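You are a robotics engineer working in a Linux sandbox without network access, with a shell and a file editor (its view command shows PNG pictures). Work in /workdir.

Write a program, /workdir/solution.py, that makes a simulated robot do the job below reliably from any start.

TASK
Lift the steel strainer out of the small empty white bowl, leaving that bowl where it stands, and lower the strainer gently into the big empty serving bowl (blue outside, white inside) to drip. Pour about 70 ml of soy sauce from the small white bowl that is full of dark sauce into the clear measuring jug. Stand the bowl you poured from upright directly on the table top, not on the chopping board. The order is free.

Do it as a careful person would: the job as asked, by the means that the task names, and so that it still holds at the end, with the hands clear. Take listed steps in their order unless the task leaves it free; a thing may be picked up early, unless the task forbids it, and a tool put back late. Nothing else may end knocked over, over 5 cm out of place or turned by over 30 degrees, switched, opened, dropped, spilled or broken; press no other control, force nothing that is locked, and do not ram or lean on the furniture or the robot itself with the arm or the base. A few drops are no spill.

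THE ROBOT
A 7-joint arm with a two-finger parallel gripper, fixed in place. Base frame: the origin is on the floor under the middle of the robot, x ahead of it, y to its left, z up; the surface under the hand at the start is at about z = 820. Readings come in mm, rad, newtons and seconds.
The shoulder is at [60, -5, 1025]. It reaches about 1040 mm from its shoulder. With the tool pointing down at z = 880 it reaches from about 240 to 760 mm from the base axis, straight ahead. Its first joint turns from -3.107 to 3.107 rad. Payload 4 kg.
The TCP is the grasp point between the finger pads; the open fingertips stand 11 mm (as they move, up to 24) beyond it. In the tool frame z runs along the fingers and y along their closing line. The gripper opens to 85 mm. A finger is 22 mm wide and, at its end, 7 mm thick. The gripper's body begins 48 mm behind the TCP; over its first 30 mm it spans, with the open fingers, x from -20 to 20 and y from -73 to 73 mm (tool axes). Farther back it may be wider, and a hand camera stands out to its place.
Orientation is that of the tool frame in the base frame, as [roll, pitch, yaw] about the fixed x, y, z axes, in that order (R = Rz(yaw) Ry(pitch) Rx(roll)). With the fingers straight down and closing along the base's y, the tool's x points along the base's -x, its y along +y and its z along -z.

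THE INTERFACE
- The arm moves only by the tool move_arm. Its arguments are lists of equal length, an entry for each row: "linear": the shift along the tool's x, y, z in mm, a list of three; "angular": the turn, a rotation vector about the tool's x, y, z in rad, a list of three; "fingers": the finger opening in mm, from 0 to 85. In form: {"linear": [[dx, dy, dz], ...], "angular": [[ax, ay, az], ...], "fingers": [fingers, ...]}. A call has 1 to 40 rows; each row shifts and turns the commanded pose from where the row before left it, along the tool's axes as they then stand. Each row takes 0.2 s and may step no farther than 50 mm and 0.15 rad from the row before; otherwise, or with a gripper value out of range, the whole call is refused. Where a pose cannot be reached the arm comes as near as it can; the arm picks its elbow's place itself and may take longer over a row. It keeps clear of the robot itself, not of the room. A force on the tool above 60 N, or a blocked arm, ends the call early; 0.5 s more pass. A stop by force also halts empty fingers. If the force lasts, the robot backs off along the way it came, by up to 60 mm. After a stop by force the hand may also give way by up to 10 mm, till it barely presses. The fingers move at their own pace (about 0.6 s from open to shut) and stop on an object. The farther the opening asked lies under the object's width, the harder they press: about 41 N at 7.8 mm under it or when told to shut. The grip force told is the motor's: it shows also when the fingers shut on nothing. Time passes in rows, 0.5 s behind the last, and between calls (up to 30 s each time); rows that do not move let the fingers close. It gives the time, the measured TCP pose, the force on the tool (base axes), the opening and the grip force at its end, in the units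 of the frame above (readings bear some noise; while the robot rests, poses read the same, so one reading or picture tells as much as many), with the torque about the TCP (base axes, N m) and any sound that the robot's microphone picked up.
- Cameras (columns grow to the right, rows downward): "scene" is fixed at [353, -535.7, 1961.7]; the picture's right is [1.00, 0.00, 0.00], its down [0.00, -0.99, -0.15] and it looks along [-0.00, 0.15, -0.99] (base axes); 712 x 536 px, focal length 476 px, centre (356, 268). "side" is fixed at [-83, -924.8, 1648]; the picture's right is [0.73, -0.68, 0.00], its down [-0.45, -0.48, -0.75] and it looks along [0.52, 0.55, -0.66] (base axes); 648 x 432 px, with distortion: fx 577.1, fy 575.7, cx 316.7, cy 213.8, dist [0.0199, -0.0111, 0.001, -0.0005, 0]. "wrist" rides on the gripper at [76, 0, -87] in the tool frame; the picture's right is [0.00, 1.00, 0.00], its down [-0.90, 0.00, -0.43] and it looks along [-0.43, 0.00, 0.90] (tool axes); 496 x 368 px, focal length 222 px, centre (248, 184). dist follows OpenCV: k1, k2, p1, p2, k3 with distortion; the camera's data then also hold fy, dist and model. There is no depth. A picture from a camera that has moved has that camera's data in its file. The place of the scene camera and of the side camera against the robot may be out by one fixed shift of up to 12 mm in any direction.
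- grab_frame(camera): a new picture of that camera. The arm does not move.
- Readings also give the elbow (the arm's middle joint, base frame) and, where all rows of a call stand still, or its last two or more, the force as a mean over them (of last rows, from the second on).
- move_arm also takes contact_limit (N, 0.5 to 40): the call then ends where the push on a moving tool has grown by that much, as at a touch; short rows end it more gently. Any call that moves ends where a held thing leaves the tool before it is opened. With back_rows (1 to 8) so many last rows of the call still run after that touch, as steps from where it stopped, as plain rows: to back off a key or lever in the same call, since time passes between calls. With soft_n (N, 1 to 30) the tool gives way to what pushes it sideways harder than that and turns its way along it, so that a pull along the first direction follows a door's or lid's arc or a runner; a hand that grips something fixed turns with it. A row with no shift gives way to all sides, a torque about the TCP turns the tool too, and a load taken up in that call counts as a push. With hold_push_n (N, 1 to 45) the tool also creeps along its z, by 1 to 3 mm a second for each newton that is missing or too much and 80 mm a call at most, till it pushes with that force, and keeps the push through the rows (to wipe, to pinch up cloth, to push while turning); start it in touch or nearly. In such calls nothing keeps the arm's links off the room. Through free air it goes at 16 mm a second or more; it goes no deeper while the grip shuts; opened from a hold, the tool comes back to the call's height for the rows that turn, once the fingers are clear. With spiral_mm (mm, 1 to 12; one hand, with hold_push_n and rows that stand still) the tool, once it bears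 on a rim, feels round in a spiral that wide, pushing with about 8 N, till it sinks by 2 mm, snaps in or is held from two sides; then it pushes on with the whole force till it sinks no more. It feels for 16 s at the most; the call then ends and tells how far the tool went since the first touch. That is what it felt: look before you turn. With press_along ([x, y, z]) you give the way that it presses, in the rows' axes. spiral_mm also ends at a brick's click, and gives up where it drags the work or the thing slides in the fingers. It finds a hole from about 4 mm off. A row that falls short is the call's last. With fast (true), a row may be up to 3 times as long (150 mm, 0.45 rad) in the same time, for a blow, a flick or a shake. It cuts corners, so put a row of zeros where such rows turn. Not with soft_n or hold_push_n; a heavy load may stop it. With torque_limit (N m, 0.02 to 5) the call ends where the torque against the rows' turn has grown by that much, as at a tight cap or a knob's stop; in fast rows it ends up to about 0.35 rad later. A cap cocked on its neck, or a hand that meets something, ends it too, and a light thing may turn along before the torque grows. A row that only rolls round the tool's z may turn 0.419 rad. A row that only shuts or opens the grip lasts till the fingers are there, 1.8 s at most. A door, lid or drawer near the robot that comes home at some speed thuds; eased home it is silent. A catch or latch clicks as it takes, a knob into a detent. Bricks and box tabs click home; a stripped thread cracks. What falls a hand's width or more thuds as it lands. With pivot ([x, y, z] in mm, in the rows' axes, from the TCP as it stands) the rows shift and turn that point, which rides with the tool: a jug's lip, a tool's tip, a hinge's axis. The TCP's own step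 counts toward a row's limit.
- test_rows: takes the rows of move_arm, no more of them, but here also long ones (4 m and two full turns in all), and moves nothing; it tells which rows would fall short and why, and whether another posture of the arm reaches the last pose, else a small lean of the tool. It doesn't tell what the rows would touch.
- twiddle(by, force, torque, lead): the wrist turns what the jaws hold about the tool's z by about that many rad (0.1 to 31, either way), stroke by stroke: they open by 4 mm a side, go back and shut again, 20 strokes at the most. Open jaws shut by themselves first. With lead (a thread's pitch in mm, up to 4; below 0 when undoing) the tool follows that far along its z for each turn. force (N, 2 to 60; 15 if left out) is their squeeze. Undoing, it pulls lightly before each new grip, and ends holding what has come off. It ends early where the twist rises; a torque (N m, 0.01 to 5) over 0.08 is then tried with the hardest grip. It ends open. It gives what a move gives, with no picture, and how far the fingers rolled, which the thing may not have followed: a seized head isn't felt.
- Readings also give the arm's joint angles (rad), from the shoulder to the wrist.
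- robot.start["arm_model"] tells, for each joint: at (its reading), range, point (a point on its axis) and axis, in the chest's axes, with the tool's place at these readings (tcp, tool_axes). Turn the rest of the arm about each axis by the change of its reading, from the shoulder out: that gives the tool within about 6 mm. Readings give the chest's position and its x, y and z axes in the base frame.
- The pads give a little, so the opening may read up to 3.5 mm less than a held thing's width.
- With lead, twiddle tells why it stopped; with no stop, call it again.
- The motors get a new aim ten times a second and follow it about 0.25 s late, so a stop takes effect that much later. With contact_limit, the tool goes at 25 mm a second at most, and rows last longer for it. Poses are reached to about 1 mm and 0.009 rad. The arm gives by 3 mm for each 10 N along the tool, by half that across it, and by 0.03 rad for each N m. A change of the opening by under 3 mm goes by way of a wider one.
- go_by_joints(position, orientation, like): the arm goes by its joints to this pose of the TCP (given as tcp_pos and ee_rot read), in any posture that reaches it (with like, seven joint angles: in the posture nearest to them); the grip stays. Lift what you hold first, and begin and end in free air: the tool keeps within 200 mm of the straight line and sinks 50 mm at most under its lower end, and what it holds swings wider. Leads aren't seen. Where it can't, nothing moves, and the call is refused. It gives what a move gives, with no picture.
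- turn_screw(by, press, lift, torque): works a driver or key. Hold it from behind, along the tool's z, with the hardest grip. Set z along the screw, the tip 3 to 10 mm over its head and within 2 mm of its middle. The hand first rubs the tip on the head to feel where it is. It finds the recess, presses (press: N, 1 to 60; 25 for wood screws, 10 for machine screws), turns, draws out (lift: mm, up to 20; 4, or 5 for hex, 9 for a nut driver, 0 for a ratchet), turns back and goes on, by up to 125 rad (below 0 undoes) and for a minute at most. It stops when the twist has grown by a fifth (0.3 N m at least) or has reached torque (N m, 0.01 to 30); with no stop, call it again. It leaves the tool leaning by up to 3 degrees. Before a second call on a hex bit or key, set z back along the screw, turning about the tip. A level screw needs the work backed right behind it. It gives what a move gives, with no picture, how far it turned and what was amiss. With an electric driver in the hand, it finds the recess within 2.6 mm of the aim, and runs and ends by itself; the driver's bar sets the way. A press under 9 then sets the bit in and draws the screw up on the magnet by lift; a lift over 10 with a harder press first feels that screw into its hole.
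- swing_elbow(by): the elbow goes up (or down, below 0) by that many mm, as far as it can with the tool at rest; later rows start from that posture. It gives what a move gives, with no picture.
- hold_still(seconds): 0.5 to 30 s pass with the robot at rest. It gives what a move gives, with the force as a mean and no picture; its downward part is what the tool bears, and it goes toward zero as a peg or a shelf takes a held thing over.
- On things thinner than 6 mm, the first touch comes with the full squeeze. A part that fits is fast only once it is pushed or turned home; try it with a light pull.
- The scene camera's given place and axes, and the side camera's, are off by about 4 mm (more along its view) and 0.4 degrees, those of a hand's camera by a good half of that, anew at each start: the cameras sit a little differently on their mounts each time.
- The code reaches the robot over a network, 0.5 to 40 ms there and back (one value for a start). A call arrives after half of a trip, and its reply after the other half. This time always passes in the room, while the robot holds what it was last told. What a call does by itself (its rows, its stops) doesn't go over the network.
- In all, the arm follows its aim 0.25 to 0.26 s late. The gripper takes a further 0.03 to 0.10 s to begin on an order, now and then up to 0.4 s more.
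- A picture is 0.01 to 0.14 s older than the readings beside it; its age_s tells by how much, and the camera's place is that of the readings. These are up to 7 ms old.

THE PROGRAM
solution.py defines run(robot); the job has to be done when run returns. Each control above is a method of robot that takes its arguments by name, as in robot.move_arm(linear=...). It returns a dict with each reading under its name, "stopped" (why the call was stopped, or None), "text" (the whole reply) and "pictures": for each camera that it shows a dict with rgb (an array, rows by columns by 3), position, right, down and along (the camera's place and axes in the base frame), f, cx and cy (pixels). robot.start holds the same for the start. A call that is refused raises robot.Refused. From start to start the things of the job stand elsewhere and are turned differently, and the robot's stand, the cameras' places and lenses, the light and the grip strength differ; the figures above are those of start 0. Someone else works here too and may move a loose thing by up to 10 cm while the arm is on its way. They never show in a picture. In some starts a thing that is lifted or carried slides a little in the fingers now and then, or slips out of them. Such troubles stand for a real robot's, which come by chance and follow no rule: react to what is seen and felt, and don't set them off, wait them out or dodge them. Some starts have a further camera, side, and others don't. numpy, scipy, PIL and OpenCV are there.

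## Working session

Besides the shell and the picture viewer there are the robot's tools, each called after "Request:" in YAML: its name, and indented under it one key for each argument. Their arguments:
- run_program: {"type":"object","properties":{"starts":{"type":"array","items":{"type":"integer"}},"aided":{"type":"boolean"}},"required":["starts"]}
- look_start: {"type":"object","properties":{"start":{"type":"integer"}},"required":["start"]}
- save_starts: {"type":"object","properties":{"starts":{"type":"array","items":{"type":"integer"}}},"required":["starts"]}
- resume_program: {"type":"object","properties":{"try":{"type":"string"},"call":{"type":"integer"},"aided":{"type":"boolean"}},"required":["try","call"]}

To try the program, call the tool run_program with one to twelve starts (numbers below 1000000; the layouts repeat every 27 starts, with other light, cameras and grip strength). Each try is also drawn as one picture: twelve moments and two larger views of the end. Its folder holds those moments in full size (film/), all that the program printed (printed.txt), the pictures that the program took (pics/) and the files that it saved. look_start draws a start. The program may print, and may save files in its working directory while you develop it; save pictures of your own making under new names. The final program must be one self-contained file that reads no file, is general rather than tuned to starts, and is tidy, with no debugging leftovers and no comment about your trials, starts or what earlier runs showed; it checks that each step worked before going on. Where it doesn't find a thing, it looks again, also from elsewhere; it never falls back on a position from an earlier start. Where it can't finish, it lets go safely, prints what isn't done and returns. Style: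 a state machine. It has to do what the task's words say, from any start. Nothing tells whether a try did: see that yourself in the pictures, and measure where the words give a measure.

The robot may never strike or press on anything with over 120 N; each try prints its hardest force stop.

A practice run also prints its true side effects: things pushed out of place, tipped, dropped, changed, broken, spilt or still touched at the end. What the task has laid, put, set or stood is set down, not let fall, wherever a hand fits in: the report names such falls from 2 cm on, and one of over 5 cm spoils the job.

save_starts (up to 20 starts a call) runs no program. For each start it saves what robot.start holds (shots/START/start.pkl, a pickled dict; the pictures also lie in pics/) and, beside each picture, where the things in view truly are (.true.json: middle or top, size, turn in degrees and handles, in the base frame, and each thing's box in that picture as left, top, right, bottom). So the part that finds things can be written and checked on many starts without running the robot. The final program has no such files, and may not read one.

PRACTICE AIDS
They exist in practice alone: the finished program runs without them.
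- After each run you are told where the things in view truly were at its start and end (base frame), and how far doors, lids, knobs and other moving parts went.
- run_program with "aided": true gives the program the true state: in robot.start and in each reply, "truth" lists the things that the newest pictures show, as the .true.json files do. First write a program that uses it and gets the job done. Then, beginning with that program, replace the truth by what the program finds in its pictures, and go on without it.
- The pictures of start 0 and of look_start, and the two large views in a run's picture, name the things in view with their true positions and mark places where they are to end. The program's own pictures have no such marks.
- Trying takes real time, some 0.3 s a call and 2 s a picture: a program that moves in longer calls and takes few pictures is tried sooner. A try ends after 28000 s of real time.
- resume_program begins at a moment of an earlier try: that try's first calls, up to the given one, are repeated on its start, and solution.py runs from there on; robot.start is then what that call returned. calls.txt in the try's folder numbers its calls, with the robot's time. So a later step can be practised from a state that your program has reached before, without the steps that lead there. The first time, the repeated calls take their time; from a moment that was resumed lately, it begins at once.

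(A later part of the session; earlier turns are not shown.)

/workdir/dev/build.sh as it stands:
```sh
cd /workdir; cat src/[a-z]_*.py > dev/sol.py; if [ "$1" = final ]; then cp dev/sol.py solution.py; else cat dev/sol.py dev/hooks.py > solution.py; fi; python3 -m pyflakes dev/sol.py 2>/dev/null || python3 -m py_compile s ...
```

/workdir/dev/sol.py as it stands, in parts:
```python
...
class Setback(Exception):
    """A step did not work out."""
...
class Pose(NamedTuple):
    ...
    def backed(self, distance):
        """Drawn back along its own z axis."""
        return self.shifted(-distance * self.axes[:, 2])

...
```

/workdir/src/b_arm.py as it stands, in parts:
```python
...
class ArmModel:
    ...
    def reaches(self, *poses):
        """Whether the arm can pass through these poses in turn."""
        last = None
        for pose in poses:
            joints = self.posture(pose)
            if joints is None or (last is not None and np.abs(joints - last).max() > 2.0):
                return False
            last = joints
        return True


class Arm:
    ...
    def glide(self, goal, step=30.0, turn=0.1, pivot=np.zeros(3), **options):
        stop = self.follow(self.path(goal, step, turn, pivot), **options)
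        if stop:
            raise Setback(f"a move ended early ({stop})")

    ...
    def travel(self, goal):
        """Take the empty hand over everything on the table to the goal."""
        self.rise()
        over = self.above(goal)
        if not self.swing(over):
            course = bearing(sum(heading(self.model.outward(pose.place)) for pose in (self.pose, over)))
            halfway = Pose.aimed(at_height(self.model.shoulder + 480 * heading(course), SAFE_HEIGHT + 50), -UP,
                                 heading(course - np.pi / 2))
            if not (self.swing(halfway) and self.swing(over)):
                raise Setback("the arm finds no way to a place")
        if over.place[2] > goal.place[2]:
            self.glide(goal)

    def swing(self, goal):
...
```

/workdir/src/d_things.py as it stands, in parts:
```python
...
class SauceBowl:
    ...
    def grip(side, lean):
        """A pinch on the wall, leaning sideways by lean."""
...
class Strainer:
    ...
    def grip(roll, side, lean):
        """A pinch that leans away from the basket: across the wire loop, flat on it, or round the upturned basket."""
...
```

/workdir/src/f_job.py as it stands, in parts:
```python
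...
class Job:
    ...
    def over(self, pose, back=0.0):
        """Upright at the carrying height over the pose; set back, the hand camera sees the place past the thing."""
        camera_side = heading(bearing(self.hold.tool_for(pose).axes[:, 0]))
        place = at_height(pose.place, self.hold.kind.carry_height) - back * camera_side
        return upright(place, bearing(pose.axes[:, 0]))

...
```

```bash
cd /workdir; cat src/d_things.py
```

```text
# ---------------------------------------------------------------- the things
# For each kind, signs() maps where a view suggests it, and measure() fits its outline to a close view
# near a guess. That gives the pose of the middle of its rim, or None if it is not there.

class Grip(NamedTuple):
    """A way to hold a thing. The tool's pose and the pinch are in the thing's frame."""

    tool: Pose
    pinch: tuple
    opening: float      # on the way in
    closing: tuple      # the openings through which the fingers shut
    widths: tuple       # the least and most that they may then read
    release: tuple      # the openings through which they let go
    roll: float = 0.0   # about its x axis, with which the thing is carried


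def upright(place, yaw=0.0):
    return Pose(np.array(place, float), spin(yaw * UP))


def fit_rings(view, rings, guess):
    """Fit level circles (radius, height, edge) with a common axis. The camera may sit a little nearer or farther."""
    def outlines(values):
        return [(circle(radius, z) + values[:, None], edge) for radius, z, edge in rings]

    return fit([view], outlines, at_height(guess, 0.0), (8, 8, 7), 9)


def share_of(view, mask, centre, radii):
    """The share of the visible part of these level circles that the mask covers."""
    pixels = view.project(centre + np.array([circle(radius, points=36) for radius in radii]))
    return view.sample(mask * view.usable, pixels).sum() / max(view.sample(view.usable, pixels).sum(), 1.0)


def sauce_mask(view):
    return view.rgb[..., 2] < 0.25 * view.white


class ServingBowl:
    name, top, view_distance = "serving bowl", TABLE + SERVING_HEIGHT, 330.0
    rim = (SERVING_RADIUS, top, Edge.ANY)

    @classmethod
    def signs(cls, view, grid):
        pale = grid.share(view, view.grey > 0.5 * view.white, 0.85 * SERVING_RADIUS, cls.top)
        return grid.ring(view, *cls.rim) * np.clip(3 * pale - 1.5, 0, 1)

    @classmethod
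    def measure(cls, view, guess):
        xy, agreement, seen = fit_rings(view, [cls.rim], guess)
        place = at_height(xy, cls.top)
        saucy = share_of(view, sauce_mask(view), place, (20, 40, 60, 80))
        pale = share_of(view, view.grey > 0.5 * view.white, place, (80, 95, 110))
        cls.note = (agreement, seen, saucy, pale)
        return upright(place) if agreement > 0.7 and seen > 0.3 and saucy < 0.15 and pale > 0.6 else None


class Pot:
    name, top = "pot", TABLE + POT_HEIGHT
    rim = (POT_RADIUS, top, Edge.ANY)

    @classmethod
    def signs(cls, view, grid):
        return grid.ring(view, *cls.rim) * (grid.share(view, sauce_mask(view), POT_RADIUS, cls.top) > 0.05)

    @classmethod
    def measure(cls, view, guess):
        xy, agreement, seen = fit_rings(view, [cls.rim], guess)
        cls.note = (agreement, seen)
        return upright(at_height(xy, cls.top)) if agreement > 0.6 and seen > 0.3 else None


class Jug:
    name, top, view_distance = "measuring jug", TABLE + JUG_HEIGHT, 260.0
    rim = (JUG_RADIUS, top, Edge.ANY)
    empty_foot = [(JUG_FOOT_RADII[0], TABLE + 4, Edge.DARK_INSIDE), (JUG_FOOT_RADII[1], TABLE + 4, Edge.LIGHT_INSIDE)]
    wet_foot = [(JUG_FOOT_RADII[1], TABLE + 8, Edge.DARK_INSIDE)]

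    @classmethod
    def signs(cls, view, grid):
        empty, wet = (np.mean([grid.ring(view, *ring) for ring in rings], axis=0) for rings in (cls.empty_foot, cls.wet_foot))
        wet *= grid.share(view, sauce_mask(view), 35.0, TABLE + 8)
        return np.sqrt(grid.ring(view, *cls.rim) * ndimage.maximum_filter(np.maximum(empty, wet), 3))

    @classmethod
    def holds_sauce(cls, view, place):
        return share_of(view, sauce_mask(view), at_height(place, TABLE + 8), (10, 20, 30)) > 0.5

    @classmethod
    def still_at(cls, view, place):
        """Whether as much of the rim as shows past the held bowl is where it was."""
        _, agreement, _ = fit_rings(view, [cls.rim], place)
        cls.note = agreement
        return agreement > 0.5

    @classmethod
    def measure(cls, view, guess):
        foot = cls.wet_foot if cls.holds_sauce(view, guess) else cls.empty_foot
        xy, agreement, seen = fit_rings(view, [cls.rim] * len(foot) + foot, guess)
        cls.note = (agreement, seen)
        return upright(at_height(xy, cls.top)) if agreement > 0.6 and seen > 0.3 else None


class SauceBowl:
    """In the hand, its x axis points at the pinch."""

    name, top, view_distance = "sauce bowl", TABLE + BOWL_HEIGHT + BOARD / 2, 330.0
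    footprint, carry_height = BOWL_RADIUS, 1070.0
    lip = (BOWL_RADIUS, top, Edge.LIGHT_INSIDE)
    outline = [(circle(BOWL_RADIUS, points=96), Edge.LIGHT_INSIDE)]
    body = np.vstack([circle(BOWL_RADIUS + 3), circle(0.75 * BOWL_RADIUS, -BOWL_HEIGHT)])
    play = np.diag([10 * DEG, 10 * DEG, 0, 0, 0, 6.0])[[0, 1, 5]]

    @classmethod
    def signs(cls, view, grid):
        sauce = grid.ring(view, SAUCE_RADIUS, cls.top - SAUCE_BELOW_LIP, Edge.DARK_INSIDE)
        dark = grid.share(view, sauce_mask(view), 30.0, cls.top - SAUCE_BELOW_LIP)
        return (2 * grid.ring(view, *cls.lip) + sauce) / 3 * np.clip(3 * dark - 0.3, 0, 1)

    @classmethod
    def measure(cls, view, guess):
        xy, agreement, seen = fit_rings(view, [cls.lip], guess)
        place = xy + cls.top * UP
        dark = share_of(view, sauce_mask(view), place - SAUCE_BELOW_LIP * UP, (10, 20, 30))
        white = share_of(view, (view.grey > 0.5 * view.white) & (view.rgb.min(axis=2) > 0.75 * view.rgb.max(axis=2)),
                         place, (48, 49))
        cls.note = (agreement, seen, dark, white)
        return upright(at_height(xy, cls.top)) if agreement > 0.7 and seen > 0.5 and dark > 0.3 and white > 0.6 else None

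    @classmethod
    def confirm(cls, view, pose):
        seen = cls.measure(view, pose.place)
        return seen and Pose(at_height(seen.place, pose.place[2]), pose.axes)

    @staticmethod
    def depth(roll):
        return BOWL_HEIGHT

    @classmethod
    def on_board(cls, view, place, table_colour):
        """Whether the surface round the bowl is warmer in colour or lighter than the table."""
        smooth = cv2.GaussianBlur(view.rgb, (0, 0), 1.5) + 1
        warmer = np.log(smooth[..., 0] / smooth[..., 2] * table_colour[2] / table_colour[0]) > 0.07
        share = share_of(view, warmer | (view.grey > 248), at_height(place, TABLE), (62, 66))
        cls.note = (share,)
        return share > 0.4

    @staticmethod
    def grip(side, lean):
        """A pinch on the wall, leaning sideways by lean."""
        wall = 16 * DEG
        across = side * np.array([np.cos(wall), 0.0, -np.sin(wall)])
        tips = Pose.aimed((44.5, 0.0, -14.0 + 4 * abs(np.sin(lean))), (-np.sin(wall), 0.0, -np.cos(wall)), across)
        tool = tips.turned(lean * across, tips.place).backed(FINGERTIP)
        return Grip(tool, (45.5, 0.0, -7.0), 30, (17, 13, 9, 0), (2.5, 10), (11, 26))


def wire(corners, points=24):
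    """A curve through the corners, with evenly spaced points."""
    run = np.r_[0, np.cumsum(np.linalg.norm(np.diff(corners, axis=0), axis=1))]
    return np.column_stack([np.interp(np.linspace(0, run[-1], points), run, values) for values in np.transpose(corners)])


class Strainer:
    """Its x axis runs along the handle."""

    name, top, view_distance = "strainer", TABLE + 53.0, 270.0
    footprint, carry_height, length = 90.0, 1025.0, 148.0
    half_handle = np.array([(48, 1.5, 0), (69, 1.5, 0), (80, 7, 0), (90, 11, 0), (100, 13, 0), (112, 13.5, 0),
                            (128, 13, 0), (138, 11, 0), (145, 6.5, 0), (length, 0, 0)])
    curves = [wire(half_handle), wire(half_handle * (1, -1, 1)), circle(BASKET_RADIUS, points=48),
              circle(BASKET_FOOT_RADIUS, 2 - BASKET_DEPTH, 48)]
    flank = np.array([(BASKET_RADIUS - 2, 0, -4), (BASKET_FOOT_RADIUS, 0, 4 - BASKET_DEPTH)])
    hook = wire([(-36, 14, 0), (-53, 3, 0), (-53, -3, 0), (-36, -14, 0)], 8)
    wires = [(curve, Edge.BRIGHT_LINE) for curve in curves[:3]]
    outline = [(curve, Edge.ANY) for curve in curves]
    sketch = [(curve, Edge.ANY) for curve in [curve[::2] for curve in curves] + [wire(flank, 6), wire(flank * (-1, 1, 1), 6), hook]]
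    # Ways in which it comes to rest: roll and pitch in degrees, and the height of the middle of its rim.
    lies = [(0, 0, TABLE + 48), (0, 0, top), (0, 0, Pot.top), (180, 0, TABLE + 3), (25, 8, TABLE + 53), (-25, 8, TABLE + 53),
            (50, 16, TABLE + 53), (-50, 16, TABLE + 53), (77, 14, TABLE + 39), (-77, 14, TABLE + 39)]
    body = np.vstack([circle(BASKET_RADIUS + 3), circle(BASKET_FOOT_RADIUS + 3, -BASKET_DEPTH)])
    play = np.diag([14 * DEG, 14 * DEG, 0, 5.0, 0, 5.0])[[0, 1, 3, 5]]

    @staticmethod
    def pose(values):
        return Pose(values[:3], Rotation.from_euler("ZYX", values[3:]).as_matrix())

    @classmethod
    def laid(cls, values, parts=None):
        """Its wires, or other parts, for rows of x, y, z, yaw, pitch and roll."""
        turns = Rotation.from_euler("ZYX", values[:, 3:]).as_matrix().transpose(0, 2, 1)
        return [(curve @ turns + values[:, None, :3], edge) for curve, edge in parts or cls.wires]

    @classmethod
    def handle(cls, view, place):
        """The upright pose (as for laid) in which both sides of a handle show best, and how well."""
        values = np.array([(place[0], place[1], cls.top, yaw, 0, 0) for yaw in np.arange(360) * DEG])
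        both = np.min([view.trace(*outline)[0] for outline in cls.laid(values)[:2]], axis=0)
        return values[both.argmax()], max(both.max(), 0.0)

    @classmethod
    def signs(cls, view, grid):
        rim = grid.ring(view, BASKET_RADIUS, cls.top, Edge.BRIGHT_LINE)
        score = np.zeros_like(rim)
        for cell in grid.peaks(rim, 40, apart=5.0):
            score[cell] = np.sqrt(rim[cell] * cls.handle(view, grid.points[cell])[1])
        return score

    @classmethod
    def measure(cls, view, guess):
        best, agreement, seen = fit([view], cls.laid, cls.handle(view, guess)[0], (5, 5, 7, 3 * DEG, 0, 0), 7)
        weakest = min(view.trace(*outline)[0][0] for outline in cls.laid(best[None]))
        cls.note = (agreement, seen, weakest, best[2])
        best[2] = cls.top
        return cls.pose(best) if agreement > 0.38 and weakest > 0.2 and seen > 0.5 else None

    @classmethod
    def confirm(cls, view, pose):
        start = np.r_[pose.place, Rotation.from_matrix(pose.axes).as_euler("ZYX")]
        best, agreement, seen = fit([view], cls.laid, start, (6, 6, 9, 3 * DEG, 0, 0), 7)
        cls.note = (agreement, seen, *(best - start)[:3])
        best[2] = start[2]
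        return cls.pose(best) if agreement > 0.3 else None

    @staticmethod
    def depth(roll):
        """How far the lowest point lies under the middle of the rim."""
        across = abs(np.sin(roll))
        return max(BASKET_RADIUS * across, BASKET_FOOT_RADIUS * across + BASKET_DEPTH * np.cos(roll), 1.5)

    @classmethod
    def hunches(cls, view, near):
        """Poses (as for laid), in any way it may lie, that put the neck of the handle along an edge in the view."""
        grid = Grid(near, 240.0, 1.75)
        for roll, pitch, z in cls.lies:
            ahead, neck_height = 58 * np.cos(pitch * DEG), z - 58 * np.sin(pitch * DEG)
            field = grid.edges(view, neck_height, Edge.ANY)[::2, ::2]
            strong = np.abs(field) > 0.4
            for turn in (-95, -90, -85, 85, 90, 95) * bool(strong.any()):
                yaws = np.angle(field[strong]) / 2 + turn * DEG
                places = grid.points[::2, ::2][strong] + z * UP - ahead * heading(yaws)
                yield np.column_stack([places, yaws, np.tile((pitch * DEG, roll * DEG), (len(yaws), 1))])

    @classmethod
    def fallen(cls, views, near):
        """Find it however it has come to lie, in views from several sides."""
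        def sketched(values):
            return cls.laid(values, cls.sketch)

        def best_of(values, witnesses, count):
            return values[np.argsort(-judge(witnesses, sketched(values))[0])[:count]]

        shortlist = np.vstack([best_of(values, [view], 30) for view in views for values in cls.hunches(view, near)])
        fits = [fit(views, sketched, start, (4, 4, 5, 3 * DEG, 5 * DEG, 12 * DEG), 4) for start in best_of(shortlist, views, 8)]
        best, agreement, seen = max(fits, key=lambda result: result[1] * result[2])
        cls.note = [(np.r_[b[:3], b[3:] / DEG].round().tolist(), round(float(a), 2), round(float(s), 2)) for b, a, s in fits]
        return cls.pose(best) if agreement > 0.3 and seen > 0.5 else None

    @staticmethod
    def lies_in(view, serving_bowl):
        """Whether the smooth inside of the serving bowl holds a patch as big as the basket."""
        grid = Grid(serving_bowl, 120.0, 2.0)
        rough = grid.share(view, 1 - plain_mask(view), BASKET_FOOT_RADIUS, TABLE + 35)
        Strainer.lies = rough[grid.within(serving_bowl, 70.0)].max()
        return rough[grid.within(serving_bowl, 70.0)].max() > 0.8

    @staticmethod
    def grip(roll, side, lean):
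        """A pinch that leans away from the basket: across the wire loop, flat on it, or round the upturned basket."""
        if abs(roll) < 60 * DEG:
            roll, pinch, short, fingers = 0.0, (112.0, 0.0, -1.0), 8.0, (48, (37, 32, 0), (24, 33), (34, 40))
        elif abs(roll) < 135 * DEG:
            roll, pinch, short, fingers = np.sign(roll) * np.pi / 2, (105.0, 0.0, 0.0), 3.0, (30, (12, 0), (1.5, 8), (12, 26))
        else:
            roll, pinch, short, fingers = np.pi, (0.0, 0.0, -16.0), 12.0, (85, (76, 0), (55, 78), (78, 85))
        level = Pose(np.array(pinch), spin((-roll, 0.0, 0.0)))
        tool = level @ Pose.aimed(np.zeros(3), (-np.sin(lean), 0.0, -np.cos(lean)), (0.0, side, 0.0)).backed(short)
        return Grip(tool, pinch, *fingers, roll)


def likely_places(kind, views, grid, count):
    """The places in the grid that the views together suggest most."""
    total = sum(ndimage.maximum_filter(kind.signs(view, grid), int((12 if view.tool else 30) / grid.cell)) ** 2
                for view in views)
    kind.total = total = ndimage.gaussian_filter(total, 2)
    return [at_height(grid.points[cell], kind.top) for cell in grid.peaks(total, count)]


def spot(kind, view, near, reach=130.0):
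    """Find a thing in one close view, within reach of where it is expected."""
    grid = Grid(near, reach + 130.0, 1.5)
    signs = kind.signs(view, grid) * grid.within(near, reach)
    for cell in grid.peaks(signs, 3, apart=10.0):
        pose = kind.measure(view, grid.points[cell])
        if pose:
            return pose
    return None


class Hold:
    """A thing in the fingers, whose slides the hand camera follows."""

    def __init__(self, kind, grip, view):
        """Call it while the thing still stands, so that the camera's own offset can be told from a slide."""
        self.kind, self.grip, self.inside = kind, grip, grip.tool.inverse()
        self.lie = Pose(np.zeros(3), spin((grip.roll, 0.0, 0.0)))
        self.depth = kind.depth(grip.roll)
        self.offset = np.zeros(3)
        moves, agreement = self.search(view, np.diag([0, 0, 0, 7.0, 7.0, 7.0])[3:], 9)
        self.offset = moves[3:]
        self.first_agreement = agreement

    def search(self, view, play, samples):
        """The turn about the pinch and the shift (tool axes) that fit the view best, among mixes of play's rows."""
        pinch = self.inside.point(self.grip.pinch)

        def outlines(values):
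            moves = values @ play
            turns = spin(moves[:, :3]).transpose(0, 2, 1)
            shifts = (pinch + self.offset + moves[:, 3:])[:, None]
            return [(view.tool.point((self.inside.point(curve) - pinch) @ turns + shifts), edge)
                    for curve, edge in self.kind.outline]

        values, agreement, _ = fit([view], outlines, np.zeros(len(play)), np.ones(len(play)), samples)
        return values @ play, agreement

    def update(self, view):
        moves, agreement = self.search(view, self.kind.play, 13 if len(self.kind.play) < 4 else 9)
        self.note = (moves, agreement)
        slid = np.linalg.norm(moves[:3]) > 1.2 * DEG or np.linalg.norm(moves[3:]) > 2.5
        if slid and agreement > 0.7 * self.first_agreement:
            self.inside = self.inside.turned(moves[:3], self.inside.point(self.grip.pinch)).shifted(moves[3:])

    def hide_in(self, view):
        pose = view.tool @ self.inside.shifted(self.offset)
        view.hide(pose.point(self.kind.body))
        return view

    def tool_for(self, pose):
        return pose @ self.lie @ self.inside.inverse()

    def pose_at(self, tool):
        return tool @ self.inside @ self.lie.inverse()
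```

```bash
cd /workdir; cat src/e_map.py; sed -n 1,250p src/f_job.py
```

```text
# ---------------------------------------------------------------- the table

def plain_mask(view):
    """Greyish regions without edges: table, board, plate, floor."""
    smooth = cv2.GaussianBlur(view.rgb, (0, 0), 1.2) + 10
    logs = np.log(smooth)
    slope = np.hypot(cv2.Sobel(logs, -1, 1, 0), cv2.Sobel(logs, -1, 0, 1)).mean(axis=2) / 8
    limit = max(0.011, 3.5 * np.percentile(slope[view.usable > 0], 20))
    plain = (slope < limit) & (smooth.min(axis=2) > 0.65 * smooth.max(axis=2)) & (view.usable > 0)
    return cv2.morphologyEx(plain.astype(np.uint8), cv2.MORPH_OPEN, cv2.getStructuringElement(cv2.MORPH_ELLIPSE, (7, 7)))


class TableMap:
    """How high things may stand on each cell and where the top is bare, from the hand camera's views."""

    TALLEST = 200.0
    # Balls (x, y, z, radius) in tool axes that enclose the hand.
    HAND = np.array([(0, 20, 8, 15), (0, -20, 8, 15), (0, 33, -28, 20), (0, -33, -28, 20), (0, 52, -68, 22),
                     (0, -52, -68, 22), (0, 0, -75, 40), (80, 0, -100, 25), (-43, 0, -100, 26), (0, 0, -130, 45),
                     (55, 22, -160, 32), (55, -22, -160, 32), (0, 0, -200, 50), (0, 0, -270, 55)], float)

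    def __init__(self, views, standing):
        """standing: (place, radius) of upright cylinders known to be there, with place on top of each."""
        corners = np.array([place for place, _ in standing])
        self.grid = Grid(corners.mean(axis=0), 640.0, 5.0)
        points = self.grid.points
        self.tops = np.full(points.shape[:2], TABLE + self.TALLEST)
        self.bare = np.zeros(points.shape[:2], bool)
        between = np.zeros(points.shape[:2], np.uint8)
        cells = ((corners - points[0, 0])[:, :2] / self.grid.cell).astype(np.int32)
        cv2.fillConvexPoly(between, cv2.convexHull(cells), 1)
        self.covered = np.any([self.grid.within(place, radius) for place, radius in standing], axis=0)
        self.between = between > 0
        colours = [self.add(view) for view in views]
        self.colour = np.median([colour for colour in colours if colour is not None] or [np.ones(3)], axis=0)
        self.bare &= ~self.covered & (ndimage.distance_transform_edt(~self.between) * self.grid.cell < 200)
        for place, radius in sorted(standing, key=lambda cylinder: cylinder[0][2]):
            self.tops[self.grid.within(place, radius)] = place[2]

    def add(self, view):
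        """Clear all that the view looks through. Returns the table's colour in it, if it shows the table."""
        _, regions, stats, _ = cv2.connectedComponentsWithStats(plain_mask(view))
        open_view = (regions > 0) & (stats[regions, cv2.CC_STAT_AREA] > 1500)
        for z in TABLE + np.arange(0.0, self.TALLEST, 10.0):
            clear = view.sample(open_view, view.project(self.grid.points + z * UP)) > 0.99
            self.tops[clear] = np.minimum(self.tops[clear], z)
        pixels = view.project(self.grid.points + TABLE * UP)
        region = cv2.remap(regions.astype(np.float32), pixels, None, cv2.INTER_NEAREST).astype(int)
        counts = np.bincount(region[self.between & ~self.covered], minlength=2)
        top = region == 1 + counts[1:].argmax()
        if top.sum() * self.grid.cell ** 2 < 70000:
            return None
        colours = view.sample(cv2.GaussianBlur(view.rgb, (0, 0), 2), pixels) + 1
        colour = np.median(colours[top], axis=0)
        self.bare |= top & (np.abs(np.log(colours[..., 0] / colours[..., 2] * colour[2] / colour[0])) < 0.08)
        return colour

    def clearance(self, tool, ignoring):
        """The least distance from the hand to anything but the thing at ignoring."""
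        others = ~self.grid.within(ignoring, BOWL_RADIUS + 15) & self.grid.within(tool.place, 280.0) & (self.tops > TABLE + 15)
        balls = tool.point(self.HAND[:, :3])[:, None]
        aside = np.linalg.norm(balls[..., :2] - self.grid.points[others][:, :2], axis=-1)
        above = np.maximum(balls[..., 2] - self.tops[others], 0.0)
        return np.min(np.hypot(aside, above) - self.HAND[:, 3:], initial=100.0)

    def free_places(self, radius, near):
        """Bare places for a thing of that radius, the roomy and near ones first."""
        room = (ndimage.distance_transform_edt(self.bare) * self.grid.cell - radius)[::5, ::5]
        score = np.minimum(room, 45.0) - 0.06 * self.grid.distances(near)[::5, ::5]
        return self.grid.points[::5, ::5][room > 10][np.argsort(-score[room > 10])]


# ---------------------------------------------------------------- the job

class Job:
    """The state machine. A state does one step, checks it and returns the next state; a Setback leads to recover."""

    ATTEMPTS = 4
    SURVEYS = [((45, 0, -45), 66), ((-70, -23, 23, 70), 78), ((-60, -20, 20, 60), 56)]    # bearings, dip

    def __init__(self, robot):
        self.arm = Arm(robot)
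        self.refused = robot.Refused
        self.fixed_cameras = [name for name in robot.start["pictures"] if name != "wrist"]
        scene = View(robot.start["pictures"]["scene"]).camera
        aim = scene.place + scene.axes[:, 2] * (TABLE - scene.place[2]) / scene.axes[2, 2]
        self.table_bearing = self.arm.model.outward(aim)
        self.overview = []            # the views of the latest survey
        self.hand_views = []          # all views from the empty hand
        self.known = {}               # for each kind, where it was seen last
        self.attempts = {Strainer: 0, SauceBowl: 0}
        self.hold = None
        self.picked_from = None       # where the held thing stood
        self.carried = None           # where it is meant to be now
        self.unfit_places = []
        self.poured = 0.0
        self.pour_tilt = 14 * DEG     # up to this tilt nothing leaves the bowl
        self.load = None              # the weight of the bowl with all its sauce, in ml of sauce
        self.target = None
        self.emptied = []
        self.setbacks = self.jug_doubts = 0
        self.strainer_astray = self.strainer_placed = self.pour_over = self.sauce_in_jug = self.bowl_placed = False

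    def run(self):
        state = self.choose
        while state:
            try:
                state = state()
            except (Setback, self.refused) as setback:
                print(f"{state.__name__}: {setback}")
                state = self.recover

    # ------------------------------------------------------------ looking

    def look_at(self, target, distance, **direction):
        """A view of the target from the empty hand, or None if there is no way to get one."""
        pose = self.arm.viewpoint(target, distance, **direction)
        if pose is None:
            return None
        self.arm.travel(pose)
        self.hand_views.append(self.arm.look())
        return self.hand_views[-1]

    def survey(self, bearings, dip):
        self.overview = []
        for offset in bearings:
            target = at_height(self.arm.model.shoulder + 640 * heading(self.table_bearing + offset * DEG), TABLE)
            view = self.look_at(target, 600.0, dip=dip * DEG)
            self.overview += [view] if view else []
            if offset in (bearings[0], bearings[-1]):
                self.overview += [self.arm.look(camera) for camera in self.fixed_cameras]

    def guesses(self, kind):
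        """Places to look for a thing at: where it was, then what ever wider surveys suggest."""
        if kind in self.known:
            yield self.known.pop(kind).place
            self.overview = []
        grid = Grid(self.arm.model.shoulder + 400 * heading(self.table_bearing), 750.0, 2.5)
        for bearings, dip in self.SURVEYS:
            if not self.overview:
                self.survey(bearings, dip)
            yield from likely_places(kind, self.overview, grid, 3)
            self.overview = []

    def locate(self, kind):
        """Find a thing and measure it from close above. Returns its pose and that view."""
        for guess in self.guesses(kind):
            for _ in range(3):
                view = self.look_at(guess, kind.view_distance)
                pose = view and spot(kind, view, guess)
                if not pose:
                    break
                if gap(pose.place, guess) < 45:
                    self.known[kind] = pose
                    return pose, view
                guess = pose.place
        self.attempts[Strainer if kind in (Strainer, ServingBowl) else SauceBowl] += 1
        raise Setback(f"the {kind.name} is not found")

    def table_map(self):
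        radii = {Jug: 102.0, ServingBowl: SERVING_RADIUS + 5, Pot: POT_RADIUS + 5, SauceBowl: BOWL_RADIUS + 4}
        standing = [(self.known[kind].place, radius) for kind, radius in radii.items() if kind in self.known]
        return TableMap(self.hand_views, standing + [(pose.place, BOWL_RADIUS + 4) for pose in self.emptied])

    # ------------------------------------------------------------ handling

    def seize(self, kind, pose, grip):
        """Take a standing thing, with a last look at it on the way down."""
        self.arm.grip(grip.opening)
        self.arm.travel((pose @ grip.tool).backed(120))
        self.arm.glide((pose @ grip.tool).backed(40), step=8.0, contact_limit=5.0)
        pose = kind.confirm(self.arm.look(), pose)
        if not pose:
            raise Setback(f"the {kind.name} is no longer where it was")
        if self.arm.feel(pose @ grip.tool, 3.0, 4.0):
            raise Setback(f"the fingers met something on their way to the {kind.name}")
        self.arm.grip(*grip.closing)
        if not grip.widths[0] < self.arm.width < grip.widths[1]:
            raise Setback(f"the fingers did not close on the {kind.name} as they should")
        self.hold = Hold(kind, grip, self.arm.look())
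        self.picked_from = self.carried = self.hold.pose_at(self.arm.pose)

    def check_hold(self):
        if self.arm.width < 1.5:
            raise Setback(f"the {self.hold.kind.name} left the fingers")

    def move_held(self, pose, step, turn=0.06):
        """One smooth move of the held thing, and a look at how it sits in the fingers afterwards."""
        self.arm.glide(self.hold.tool_for(pose), step, turn, pivot=self.hold.inside.place)
        self.carried = pose
        self.check_hold()
        self.hold.update(self.arm.look())

    def carry(self, goal, step=18.0):
        start = self.carried
        turn = np.linalg.norm(spin_vector(goal.axes @ start.axes.T))
        legs = int(max(np.linalg.norm(goal.place - start.place) / 200, turn / 0.9)) + 1
        for leg in range(1, legs + 1):
            self.move_held(self.arm.model.arc(start, goal, leg / legs), step)

    def can_carry(self, *poses):
        route = [self.arm.model.arc(start, goal, share)
                 for start, goal in zip((self.carried,) + poses, poses) for share in (1 / 3, 2 / 3, 1)]
        return self.arm.model.reaches(*(self.hold.tool_for(pose) for pose in route))

    def facings(self, place):
        """Upright poses of the held thing at that place, those that turn the wrist least first."""
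        swing = self.arm.model.outward(place) - self.arm.model.outward(self.carried.place)
        yaw = bearing(self.carried.axes[:, 0]) + swing
        return [upright(place, yaw + turn * DEG) for turn in sorted(range(-165, 166, 15), key=abs)]

    def over(self, pose, back=0.0):
        """Upright at the carrying height over the pose; set back, the hand camera sees the place past the thing."""
        camera_side = heading(bearing(self.hold.tool_for(pose).axes[:, 0]))
        place = at_height(pose.place, self.hold.kind.carry_height) - back * camera_side
        return upright(place, bearing(pose.axes[:, 0]))

    def drawn_in(self, pose):
        """The pose moved toward or away from the shoulder as far as the reach demands."""
        inward = -heading(self.arm.model.outward(pose.place))
        options = (pose.shifted(distance * inward) for distance in sorted(range(-100, 220, 20), key=abs))
        return next((option for option in options if self.arm.model.reaches(self.hold.tool_for(option))), pose)

    def raise_held(self):
        self.carry(self.drawn_in(self.over(self.carried)))

    def lower(self, pose, firm):
        """Lower the held thing to the pose; a firm thing must be felt to land there."""
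        self.carry(pose.shifted(35 * UP))
        self.move_held(pose.shifted(14 * UP), 5.0)
        for depth, force in ((6, 2.5), (16, 4.0)):
            touched = self.arm.feel(self.hold.tool_for(pose.shifted(-depth * UP)), 1.2, force)
            self.check_hold()
            self.carried = Pose(self.hold.pose_at(self.arm.pose).place, pose.axes)
            if not firm or (touched and self.carried.place[2] < pose.place[2] + 8):
                return
        raise Setback(f"the {self.hold.kind.name} did not land where it should")

    def part_with(self):
        """Note where the thing that was held is to be looked for."""
        kind, place = self.hold.kind, self.hold.pose_at(self.arm.pose).place
        self.known[kind] = upright(at_height(place, kind.top))
        self.strainer_astray |= kind is Strainer
        self.hold = None

    def let_go(self):
        self.arm.grip(*self.hold.grip.release)
        self.part_with()
        self.arm.glide(self.arm.pose.backed(45), step=7.0)
        self.arm.rise()

    def weigh(self, repeats):
        """How many ml of sauce the held load weighs as much as."""
        weight = np.mean([self.arm.weight() for _ in range(repeats)])
        self.check_hold()
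        return weight / SAUCE_N_PER_ML

    # ------------------------------------------------------------ states: the course of the job

    def choose(self):
        for kind, unfinished, state in ((Strainer, not self.strainer_placed, self.find_strainer),
                                        (SauceBowl, not (self.pour_over and self.bowl_placed), self.find_bowl)):
            if unfinished and self.attempts[kind] < self.ATTEMPTS:
                self.attempts[kind] += 1
                self.arm.grip(30)
                return state
        return self.finish

    def recover(self):
        """Put down what is still held, or get the empty hand clear."""
        self.setbacks += 1
        if self.setbacks > 4 * self.ATTEMPTS:
            return self.give_up if self.setbacks == 4 * self.ATTEMPTS + 1 else self.report
        if self.hold and self.arm.width > 1.5:
            self.carried = Pose(self.hold.pose_at(self.arm.pose).place, self.carried.axes)
            return self.put_down
        if self.hold:
            self.part_with()
        else:
            self.arm.grip(max(30.0, self.arm.width + 12) if self.arm.opening < 20 else self.arm.opening)
        if self.arm.pose.place[2] < TABLE + 120:
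            self.arm.follow(self.arm.path(self.arm.pose.backed(45), 7.0))
        self.arm.rise()
        return self.choose

    def finish(self):
        self.arm.rise()
        return self.report

    def report(self):
        for finished, part in ((self.strainer_placed, "the strainer is not in the serving bowl"),
                               (self.sauce_in_jug, f"the pour is not as asked: about {self.poured:.0f} ml left the bowl"),
                               (self.bowl_placed, "the sauce bowl has not been stood on the table top")):
            if not finished:
                print("Not done:", part)
        if self.strainer_placed and self.sauce_in_jug and self.bowl_placed:
            print(f"Done; about {self.poured:.0f} ml poured.")

    # ------------------------------------------------------------ states: the strainer

    def find_strainer(self):
        serving, view = self.locate(ServingBowl)
        self.strainer_placed = Strainer.lies_in(view, serving.place)
        if self.strainer_placed:
            return self.choose
        if self.strainer_astray:
            return self.find_fallen_strainer
        strainer, view = self.locate(Strainer)
        pot = spot(Pot, view, strainer.place, 220.0)
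        if pot:
            self.known[Pot] = pot
        return self.grip_strainer

    def find_fallen_strainer(self):
        """Once it has left the hand, it may lie any way up."""
        near = at_height(self.known[Strainer].place, TABLE + 30)
        for distance in (400.0, 300.0):
            views = [self.look_at(near, distance, dip=dip * DEG, aside=aside * DEG) for dip, aside in ((90, 0), (55, -70), (55, 70))]
            views = [view for view in views if view]
            pose = views and Strainer.fallen(views, near)
            self.note = Strainer.note
            if not pose:
```

```bash
cd /workdir; sed -n 250,480p src/f_job.py; cat dev/hooks.py
```

```text
            if not pose:
                self.strainer_astray = False
                raise Setback("the strainer is not near where it left the hand")
            near = pose.point((40.0, 0.0, 0.0))
        self.known[Strainer] = pose
        return self.grip_strainer

    def grip_strainer(self):
        pose = self.known[Strainer]
        roll = np.arctan2(pose.axes[2, 1], pose.axes[2, 2])
        for side, lean in itertools.product((1, -1), (13, 25, 0, -15)):
            grip = Strainer.grip(roll, side, lean * DEG)
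            tool = pose @ grip.tool
            if self.arm.model.reaches(tool, tool.backed(120), self.arm.above(tool.backed(120))):
                self.emptied = self.emptied or [pose]
                self.seize(Strainer, pose, grip)
                return self.lift_strainer
        raise Setback("the strainer's handle is out of reach")

    def lift_strainer(self):
        """Straight up, unless the pot's flange overhangs the basket: then out from under it once clear of the bowl."""
        start, away, overlap = self.carried, np.zeros(3), 0.0
        if Pot in self.known:
            away = heading(bearing(start.place - self.known[Pot].place))
            overlap = POT_RADIUS + BASKET_RADIUS - gap(start.place, self.known[Pot].place)
        if overlap > -8:
            route = [(3, 20), (10, 34), (13, 45), (overlap + 22, 47)]
        else:
            route = [(0, 20), (0, 50)]
        for aside, up in route:
            self.move_held(start.shifted(aside * away + up * UP), 7.0)
        self.raise_held()
        return self.carry_strainer

    def resting_poses(self, serving):
        """Poses in the serving bowl with the basket on its floor and the handle against its side."""
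        floor = at_height(serving.place, TABLE + SERVING_FLOOR + max(self.hold.depth, 36.0) + 6)
        for pose in self.facings(floor):
            pose = pose.shifted(-27 * pose.axes[:, 0])
            yield pose.turned(-12 * DEG * pose.axes[:, 1], pose.place - self.hold.depth * UP)

    def carry_strainer(self):
        for _ in range(4):
            serving = self.known[ServingBowl]
            routes = ((self.over(pose), pose) for pose in self.resting_poses(serving))
            over, resting = next((route for route in routes if self.can_carry(*route)), (None, None))
            if over is None:
                raise Setback("the serving bowl is out of reach")
            self.carry(over)
            seen = self.sight(ServingBowl)
            if not seen:
                break
            if gap(seen.place, serving.place) < 15:
                self.target = resting.shifted(seen.place - serving.place)
                return self.lower_strainer
        raise Setback("the serving bowl is not where it was")

    def sight(self, kind):
        """Look for a thing anew while the hand is full: with the hand camera, else with the fixed ones."""
        for camera in ["wrist"] + self.fixed_cameras:
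            view = self.arm.look(camera)
            pose = spot(kind, self.hold.hide_in(view) if camera == "wrist" else view, self.known[kind].place)
            if pose and (camera == "wrist" or gap(pose.place, self.known[kind].place) > 30):
                self.known[kind] = pose
                return pose
        return None

    def lower_strainer(self):
        self.lower(self.target, firm=False)
        self.let_go()
        return self.check_strainer

    def check_strainer(self):
        serving, view = self.locate(ServingBowl)
        self.strainer_placed = Strainer.lies_in(view, serving.place)
        return self.choose

    # ------------------------------------------------------------ states: the sauce

    def find_bowl(self):
        if not self.pour_over:
            self.locate(Jug)
        bowl, _ = self.locate(SauceBowl)
        for aside in (-50, 50):
            self.look_at(bowl.place, 380.0, dip=62 * DEG, aside=aside * DEG)
        return self.grip_bowl

    def grip_bowl(self):
        """Pinch the bowl's wall where the hand has most room."""
        bowl, view = self.locate(SauceBowl)
        table = self.table_map()
        lip = TABLE + BOWL_HEIGHT + BOARD * SauceBowl.on_board(view, bowl.place, table.colour)
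        home = self.arm.model.outward(bowl.place) + np.pi
        options = []
        for turn, side, lean in itertools.product(range(-135, 136, 15), (1, -1), (0, -12, 12, -24, 24)):
            pose, grip = upright(at_height(bowl.place, lip), home + turn * DEG), SauceBowl.grip(side, lean * DEG)
            room = min(table.clearance((pose @ grip.tool).backed(back), bowl.place) for back in (0, 60, 120))
            options.append((min(room, 25.0) - 0.4 * abs(lean) - 0.04 * abs(turn) + 0.01 * room, pose, grip))
        for score, pose, grip in sorted(options, key=lambda option: -option[0]):
            tool = pose @ grip.tool
            if self.arm.model.reaches(tool.shifted(70 * UP), tool, tool.backed(120), self.arm.above(tool.backed(120))):
                self.seize(SauceBowl, pose, grip)
                self.bowl_placed, self.load = False, None
                return self.lift_bowl
        raise Setback("the sauce bowl is out of reach")

    def lift_bowl(self):
        start = self.carried
        self.move_held(start.shifted(10 * UP), 3.0)
        self.move_held(start.shifted(70 * UP), 10.0)
        self.raise_held()
        return self.put_down if self.pour_over else self.carry_to_jug

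    @staticmethod
    def pouring(jug, yaw, tilt):
        """The bowl's pose with its far lip over the middle of the jug, as low as that tilt lets it be."""
        lip = jug.place + (BOWL_HEIGHT + 20 - 40 * min(tilt, 0.6)) * UP
        pose = upright(lip + BOWL_RADIUS * heading(yaw), yaw)
        return pose.turned(-tilt * pose.axes[:, 1], lip)

    def carry_to_jug(self):
        """Go over the jug, looking at it on the way in."""
        for distance in (70, 70, 160, 70, -20, 70):
            jug = self.known[Jug]
            for facing in self.facings(jug.place):
                yaw = bearing(facing.axes[:, 0])
                ready = self.pouring(jug, yaw, 0.0)
                if self.can_carry(self.over(ready, distance), ready, self.pouring(jug, yaw, 42 * DEG)):
                    break
            else:
                continue
            self.carry(self.over(ready, distance))
            if self.load is None:
                self.load = self.weigh(3) + self.poured
            seen = self.sight(Jug)
            if seen and gap(seen.place, jug.place) < 20:
                self.carry(self.pouring(seen, yaw, 0.0), 14.0)
                return self.pour
        raise Setback("the jug is not where it was, or out of reach")

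    def pour(self):
        """Tilt in stages, weighing what is left in the bowl, until the amount has gone."""
        jug, yaw = self.known[Jug], bearing(self.carried.axes[:, 0])
        self.move_held(self.pouring(jug, yaw, self.pour_tilt - 4 * DEG), 8.0, 0.04)
        while self.poured < POUR_ML - POUR_SLACK_ML and self.pour_tilt < 55 * DEG:
            rest = (POUR_ML - self.poured) / ML_PER_RAD
            stage = rest if rest < 9.5 * DEG else rest - 6.5 * DEG
            if not Jug.still_at(self.hold.hide_in(self.arm.look()), jug.place) and self.jug_doubts < 3:
                self.jug_doubts += 1
                self.move_held(self.pouring(jug, yaw, 0.0), 8.0, 0.04)
                return self.carry_to_jug
            self.pour_tilt += stage
            # A stop short of the full tilt lets a slide in the fingers be made up for.
            for tilt in self.pour_tilt - np.array([3.5 * DEG, 0.0] if stage > 4.5 * DEG else [0.0]):
                self.move_held(self.pouring(jug, yaw, tilt), 6.0, 0.015)
            self.pour_tilt = max(self.pour_tilt, np.arccos(self.hold.pose_at(self.arm.measured).axes[2, 2]))
            self.arm.wait(4)
            self.poured = self.load - self.weigh(2)
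        self.pour_over = True
        self.move_held(self.pouring(jug, yaw, 0.0), 8.0, 0.04)
        self.arm.wait(3)
        return self.put_down

    # ------------------------------------------------------------ states: putting down

    def landings(self):
        """Poses on bare table top that the held thing can be brought to with room for the hand, the best first."""
        kind, table = self.hold.kind, self.table_map()
        for needed in (20.0, 5.0):
            for place in table.free_places(kind.footprint, self.carried.place):
                if any(gap(place, unfit) < kind.footprint for unfit in self.unfit_places):
                    continue
                for pose in self.facings(at_height(place, TABLE + self.hold.depth)):
                    if (table.clearance(self.hold.tool_for(pose), place) > needed
                            and self.can_carry(self.over(pose, 70), self.over(pose), pose)):
                        yield pose
                        break

    def put_down(self):
        """Stand the held thing on bare table top, once a look shows that the place is still free."""
        self.raise_held()
        for pose in self.landings():
            self.unfit_places.append(pose.place)
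            self.carry(self.over(pose, 70))
            view = self.hold.hide_in(self.arm.look())
            self.note = share_of(view, plain_mask(view), at_height(pose.place, TABLE), (10, 25, 40, 55)), pose.place
            if share_of(view, plain_mask(view), at_height(pose.place, TABLE), (10, 25, 40, 55)) > 0.85:
                self.carry(self.over(pose))
                self.lower(pose, firm=self.hold.kind is SauceBowl)
                self.unfit_places.pop()
                return self.release
        return self.put_back

    def put_back(self):
        self.carry(self.drawn_in(self.over(self.picked_from)))
        self.lower(self.picked_from, firm=False)
        return self.release

    def release(self):
        kind = self.hold.kind
        self.let_go()
        return self.check_bowl if kind is SauceBowl and self.pour_over else self.choose

    def give_up(self):
        """Lower whatever is still held till it rests, and let go."""
        if self.hold and self.arm.width > 1.5:
            self.arm.feel(self.arm.pose.shifted((TABLE + self.hold.depth - 10 - self.carried.place[2]) * UP), 4.0, 3.0)
            self.arm.grip(*self.hold.grip.release)
        self.arm.follow(self.arm.path(self.arm.above(self.arm.pose), 15.0))
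        return self.report

    def check_bowl(self):
        colour = self.table_map().colour
        bowl, view = self.locate(SauceBowl)
        self.bowl_placed = not SauceBowl.on_board(view, bowl.place, colour)
        return self.check_jug

    def check_jug(self):
        view = self.look_at(self.known[Jug].place, Jug.view_distance)
        jug = view and spot(Jug, view, self.known[Jug].place)
        self.sauce_in_jug = bool(jug) and Jug.holds_sauce(view, jug.place) and abs(self.poured - POUR_ML) < 12
        return self.choose


def run(robot):
    Job(robot).run()


# ================= practice harness (not part of the final program)
import pickle as _pk, builtins as _b, time as _t
_LOG = open('log.txt', 'w'); _VIEWS = []; _TRUTH = {}; _OUT = []
np.set_printoptions(precision=2, suppress=True, linewidth=200)
def _log(*a): _b.print(*a, file=_LOG, flush=True)
def print(*a): _log('PRINT', *a); _OUT.append(' '.join(map(str, a)))
def _r(x): return np.round(np.array(x, float), 2).tolist()
_plain_run = run
def run(robot):
    job = Job(robot); arm = job.arm; cur = ['']
    def note_truth(r):
        for t in r.get('truth', []):
            n = t['name']
            if n == 'small bowl':
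                if 'home' in _TRUTH and gap(t['centre'], _TRUTH['home']) < 75: n = 'empty bowl'
            if n == 'steel strainer': _TRUTH.setdefault('home', t['centre'])
            _TRUTH[n] = t
    for _ in range(2): note_truth(robot.start)
    for name in ('move_arm', 'go_by_joints', 'hold_still', 'grab_frame'):
        def wrapf(f, name=name):
            def g(**kw):
                try: r = f(**kw)
                except robot.Refused as e: _log('  REFUSED', name, e); raise
                note_truth(r)
                if name == 'grab_frame':
                    _VIEWS.append(dict(pic=r['pictures'][kw['camera']], tool=tuple(arm.measured) if kw['camera'] == 'wrist' else None, w=arm.width, state=cur[0], cam=kw['camera'], truth=dict(_TRUTH),
                                       inside=job.hold and tuple(job.hold.inside), offset=job.hold and job.hold.offset))
                    _log('  pic', len(_VIEWS) - 1, kw['camera'])
                else:
                    _log(' ', name[:4], r['t'], r['tcp_pos'], 'F', r.get('mean force', r['force']), 'w', r['width'], r['stopped'] or '', 'SHORT' if any(k.startswith('out of') for k in r) else '', _r(r['joint angles']))
                return r
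            return g
        setattr(robot, name, wrapf(getattr(robot, name)))
    for K in (ServingBowl, Pot, Jug, SauceBowl, Strainer):
        def wm(K=K, f=K.measure):
            def g(view, guess):
                p = f(view, guess); _log('   measure', K.name, _r(guess[:2]), '->', p and (_r(p.place[:2]), round(bearing(p.axes[:, 0]) / DEG, 1)), _r(getattr(K, 'note', ())))
                return p
            return g
        K.measure = staticmethod(wm())
    sc = Strainer.confirm
    def conf(view, pose):
        r = sc(view, pose); _log('   confirm', _r(Strainer.note)); return r
    Strainer.confirm = staticmethod(conf)
    sa = Jug.still_at
    def still(view, place):
        r = sa(view, place); _log('   still', round(float(Jug.note), 2)); return r
    Jug.still_at = staticmethod(still)
    up0 = Hold.update; in0 = Hold.__init__
    def init(h, *a):
        in0(h, *a); h.first = h.inside; _log('   hold', _r(h.offset), round(h.first_agreement, 2))
    def up(h, view):
        up0(h, view); p = view.tool @ h.inside; t = _TRUTH.get('steel strainer' if h.kind is Strainer else 'small bowl')
        mid = p.point((47.5, 0, -22) if h.kind is Strainer else (0, 0, -21))
        h.total = _r(spin_vector(h.inside.axes @ h.first.axes.T) / DEG)
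        _log('   track', h.total, _r(h.inside.point(h.grip.pinch) - h.first.point(h.grip.pinch)), 'tilt', round(np.arccos(min(1, p.axes[2, 2])) / DEG, 1), _r(getattr(h, 'note', (0, 0))[1]), *(('TRUE tilt', t['tilt'], 'err', np.round(mid - t['centre'])) if t else ()))
    Hold.update = up; Hold.__init__ = init
    for name in [n for n in vars(Job) if n in ('choose','recover','finish','report','find_strainer','grip_strainer','lift_strainer','carry_strainer','lower_strainer','check_strainer','find_bowl','grip_bowl','lift_bowl','carry_to_jug','pour','put_down','check_bowl','check_jug','find_fallen_strainer','put_back','release','give_up','weigh','let_go')]:
        def ws(f, name=name):
            def g(*a):
                if name not in ('watch_jug', 'weigh', 'let_go'): cur[0] = name; _log('STATE', name, arm.reading['t'])
                if name == 'let_go' and np.abs(job.hold.total).max() > 3: _OUT.append(f'slid {job.hold.kind.name} {job.hold.total}')
                job.note = None
                try: r = f(*a)
                finally:
                    if job.note is not None: _log('   note', name, job.note); job.note = None
                if name == 'weigh': _log('   weigh', (30 * a[0],), round(r, 1), 'tilt', round(job.pour_tilt / DEG, 1), 'load', job.load)
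                if name in ('find_strainer', 'check_strainer', 'check_bowl'): _log('   notes', getattr(Strainer, 'lies', ''), _r(SauceBowl.note) if hasattr(SauceBowl, 'note') else '')
                return r
            g.__name__ = name
            return g
        setattr(job, name, ws(getattr(job, name)))
    try: job.run()
    finally:
        _pk.dump(_VIEWS, open('views.pkl', 'wb'))
        _b.print(' | '.join(_OUT), f'tilt {job.pour_tilt / DEG:.1f}')
```

```bash
cd /workdir; cat dev/ev5.py dev/ev6.py dev/exp_drop.py dev/lab.py dev/pours.py
```

```text
from lab import *
jobs=[(f'022_start{s}',None) for s in (0,1,6,11,13,17)]+[(f'021_start{s}',(-3,-1)) for s in (0,1,2,4,6,10,12)]+[('017_start124',(24,68))]
for run,idx in jobs:
    W=pickle.load(open(f'/workdir/runs/{run}/views.pkl','rb')); ds=[W[i] for i in idx] if idx else [d for d in W if d['state']=='find_fallen_strainer'][:3]
    vs=[V(d) for d in ds]; t=ds[-1]['truth']['steel strainer']
    t0=time.time(); p=Strainer.fallen(vs,np.array(t['centre'])+[50,40,0]); b=sorted(Strainer.note,key=lambda r:-r[1]*r[2])
    wrong=[r[1:] for r in b if np.linalg.norm(Strainer.pose(np.r_[r[0][:3],np.array(r[0][3:])*DEG]).point((47.5,0,-22))-t['centre'])>20]
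    print(run,t['tilt'],t['yaw'],None if p is None else np.round(p.point((47.5,0,-22))-t['centre']),f'{time.time()-t0:.0f}s',b[0],'wrong',wrong[:1])
from lab import *
np.set_printoptions(precision=2,suppress=True,linewidth=200)
S_=Strainer; A=Edge.ANY
hook=wire(np.array([(-36,14,0),(-53,3,0),(-53,-3,0),(-36,-14,0)]),12)
parts=S_.outline+[(c,A) for c in S_.flanks]+[(hook,A)]
for s in (0,1,6,11,13,17):
    W=pickle.load(open(f'/workdir/runs/022_start{s}/views.pkl','rb')); ds=[d for d in W if d['state']=='find_fallen_strainer'][:3]; vs=[V(d) for d in ds]; t=ds[-1]['truth']['steel strainer']
    res=[]
    for sg in (1,-1):
        e=np.array([t['yaw'],13,sg*t['tilt']])*DEG; p=np.array(t['centre'])-Rotation.from_euler('ZYX',e).apply((47.5,0,-22))
        b,a,se=fit(vs,lambda v:S_.laid(v,parts),np.r_[p,e],(5,5,5,2*DEG,4*DEG,8*DEG),4); res.append((a,b,p))
    a,b,p=max(res,key=lambda r:r[0]); print(s,round(a,2),b[:3]-p,b[2].round(),b[3:]/DEG)
    for v in vs: print('    ',np.array([v.trace(*o)[0][0] for o in S_.laid(b[None],parts)]),np.array([v.trace(*o)[0][0] for o in S_.laid(b[None])]))

import random as _rnd
_mh = Job.move_held
def _move_held(self, pose, step, turn=0.06):
    if self.hold.kind is Strainer and not getattr(self, 'dropped', 0) and pose.place[2] > 1000:
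        self.dropped = 1
        path = self.arm.path(self.hold.tool_for(pose), step, turn, pivot=self.hold.inside.place)
        k = _rnd.randrange(1, 4)
        self.arm.follow(path[:k]); at = (self.arm.pose @ self.hold.inside).place
        self.arm.opening = _rnd.choice([29.5, 30.5, 31.5]); self.arm.follow((path[k:] + [path[-1]] * 6)[:6]); self.arm.grip(36); self.arm.wait(2); self.arm.grip(0)
        self.arm.look('scene'); t = _TRUTH['steel strainer']; print('dropped', t['centre'], 'tilt', t['tilt'])
        raise Setback('drop')
    _mh(self, pose, step, turn)
Job.move_held = _move_held
_i0 = Job.__init__
def _init(self, robot): _i0(self, robot); self.pour_over = self.bowl_placed = self.sauce_in_jug = True
Job.__init__ = _init
def _finish(self):
    self.look_at(at_height(self.arm.model.shoulder + 640 * heading(self.table_bearing), TABLE + 900), 300.0, dip=-10 * DEG); return self.report
import sys,glob,pickle,importlib.util,numpy as np,cv2,time
sys.path.insert(0,'/workdir/dev')
from common import *
src=''.join(open(f).read() for f in sorted(glob.glob('/workdir/src/[a-z]_*.py')))
open('/workdir/dev/sol.py','w').write(src)
import sol as S
from sol import *
def V(d): return View(d['pic'],None if d['tool'] is None else Pose(*d['tool']),d['w'])
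def data(pat='016_start*'):
    for f in sorted(glob.glob(f'/workdir/runs/{pat}/data.pkl')): yield f.split('/')[-2],pickle.load(open(f,'rb'))
def tpos(T,n):
    t=T[n]; c=np.array(t['centre'],float)
    if n=='measuring jug':
        h=np.array(t['handles'][0])-c; h[2]=0; c=c-12*h/np.linalg.norm(h)
    if n=='steel strainer': c=c-47.5*heading(t['yaw']*DEG)
    c[2]=0; return c
import sys,glob,re
for f in sorted(glob.glob(f'/workdir/runs/{sys.argv[1]}/log.txt')):
    out=[];tt=None;jug=[]
    for l in open(f):
        m=re.search(r'TRUE tilt (\d+)',l)
        if m: tt=m.group(1)
        m=re.match(r'\s+weigh \((\d+),\) ([\d.-]+) tilt ([\d.]+) load (\S+)',l)
        if m:
            out.append(f'L{float(m.group(2)):.0f}' if m.group(4)=='None' else f'{m.group(3)}({tt})/{m.group(1)}s:{float(m.group(4))-float(m.group(2)):.0f}')
        m=re.search(r'still ([\d.-]+)',l)
        if m: jug.append(f'{float(m.group(1)):.2f}')
    print(f.split('/')[-2][4:],' '.join(out),'| jug',' '.join(jug))
```

```bash
cd /workdir; python3 - <<'E'
import re
def sub(f,a,b):
    s=open(f).read(); assert s.count(a)==1,(f,a,s.count(a)); open(f,'w').write(s.replace(a,b))
sub('src/d_things.py',"Strainer.lies = rough","Strainer.rough = rough")
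sub('dev/hooks.py',"getattr(Strainer, 'lies', '')","getattr(Strainer, 'rough', '')")
sub('src/b_arm.py','''"""Take the empty hand over everything on the table to the goal."""''','''"""Take the empty hand over everything on the table to the goal. Returns whether there was a way."""''')
sub('src/b_arm.py','''                raise Setback("the arm finds no way to a place")
        if over.place[2] > goal.place[2]:
            self.glide(goal)
''','''                return False
        if over.place[2] > goal.place[2]:
            self.glide(goal)
        return True
''')
sub('src/f_job.py','''        if pose is None:
            return None
        self.arm.travel(pose)
''','''        if pose is None or not self.arm.travel(pose):
            return None
''')
sub('src/f_job.py','''        self.arm.travel((pose @ grip.tool).backed(120))
''','''        if not self.arm.travel((pose @ grip.tool).backed(120)):
            raise Setback(f"the arm finds no way to the {kind.name}")
''')
E
sh dev/build.sh
```

```text
(no output)
```

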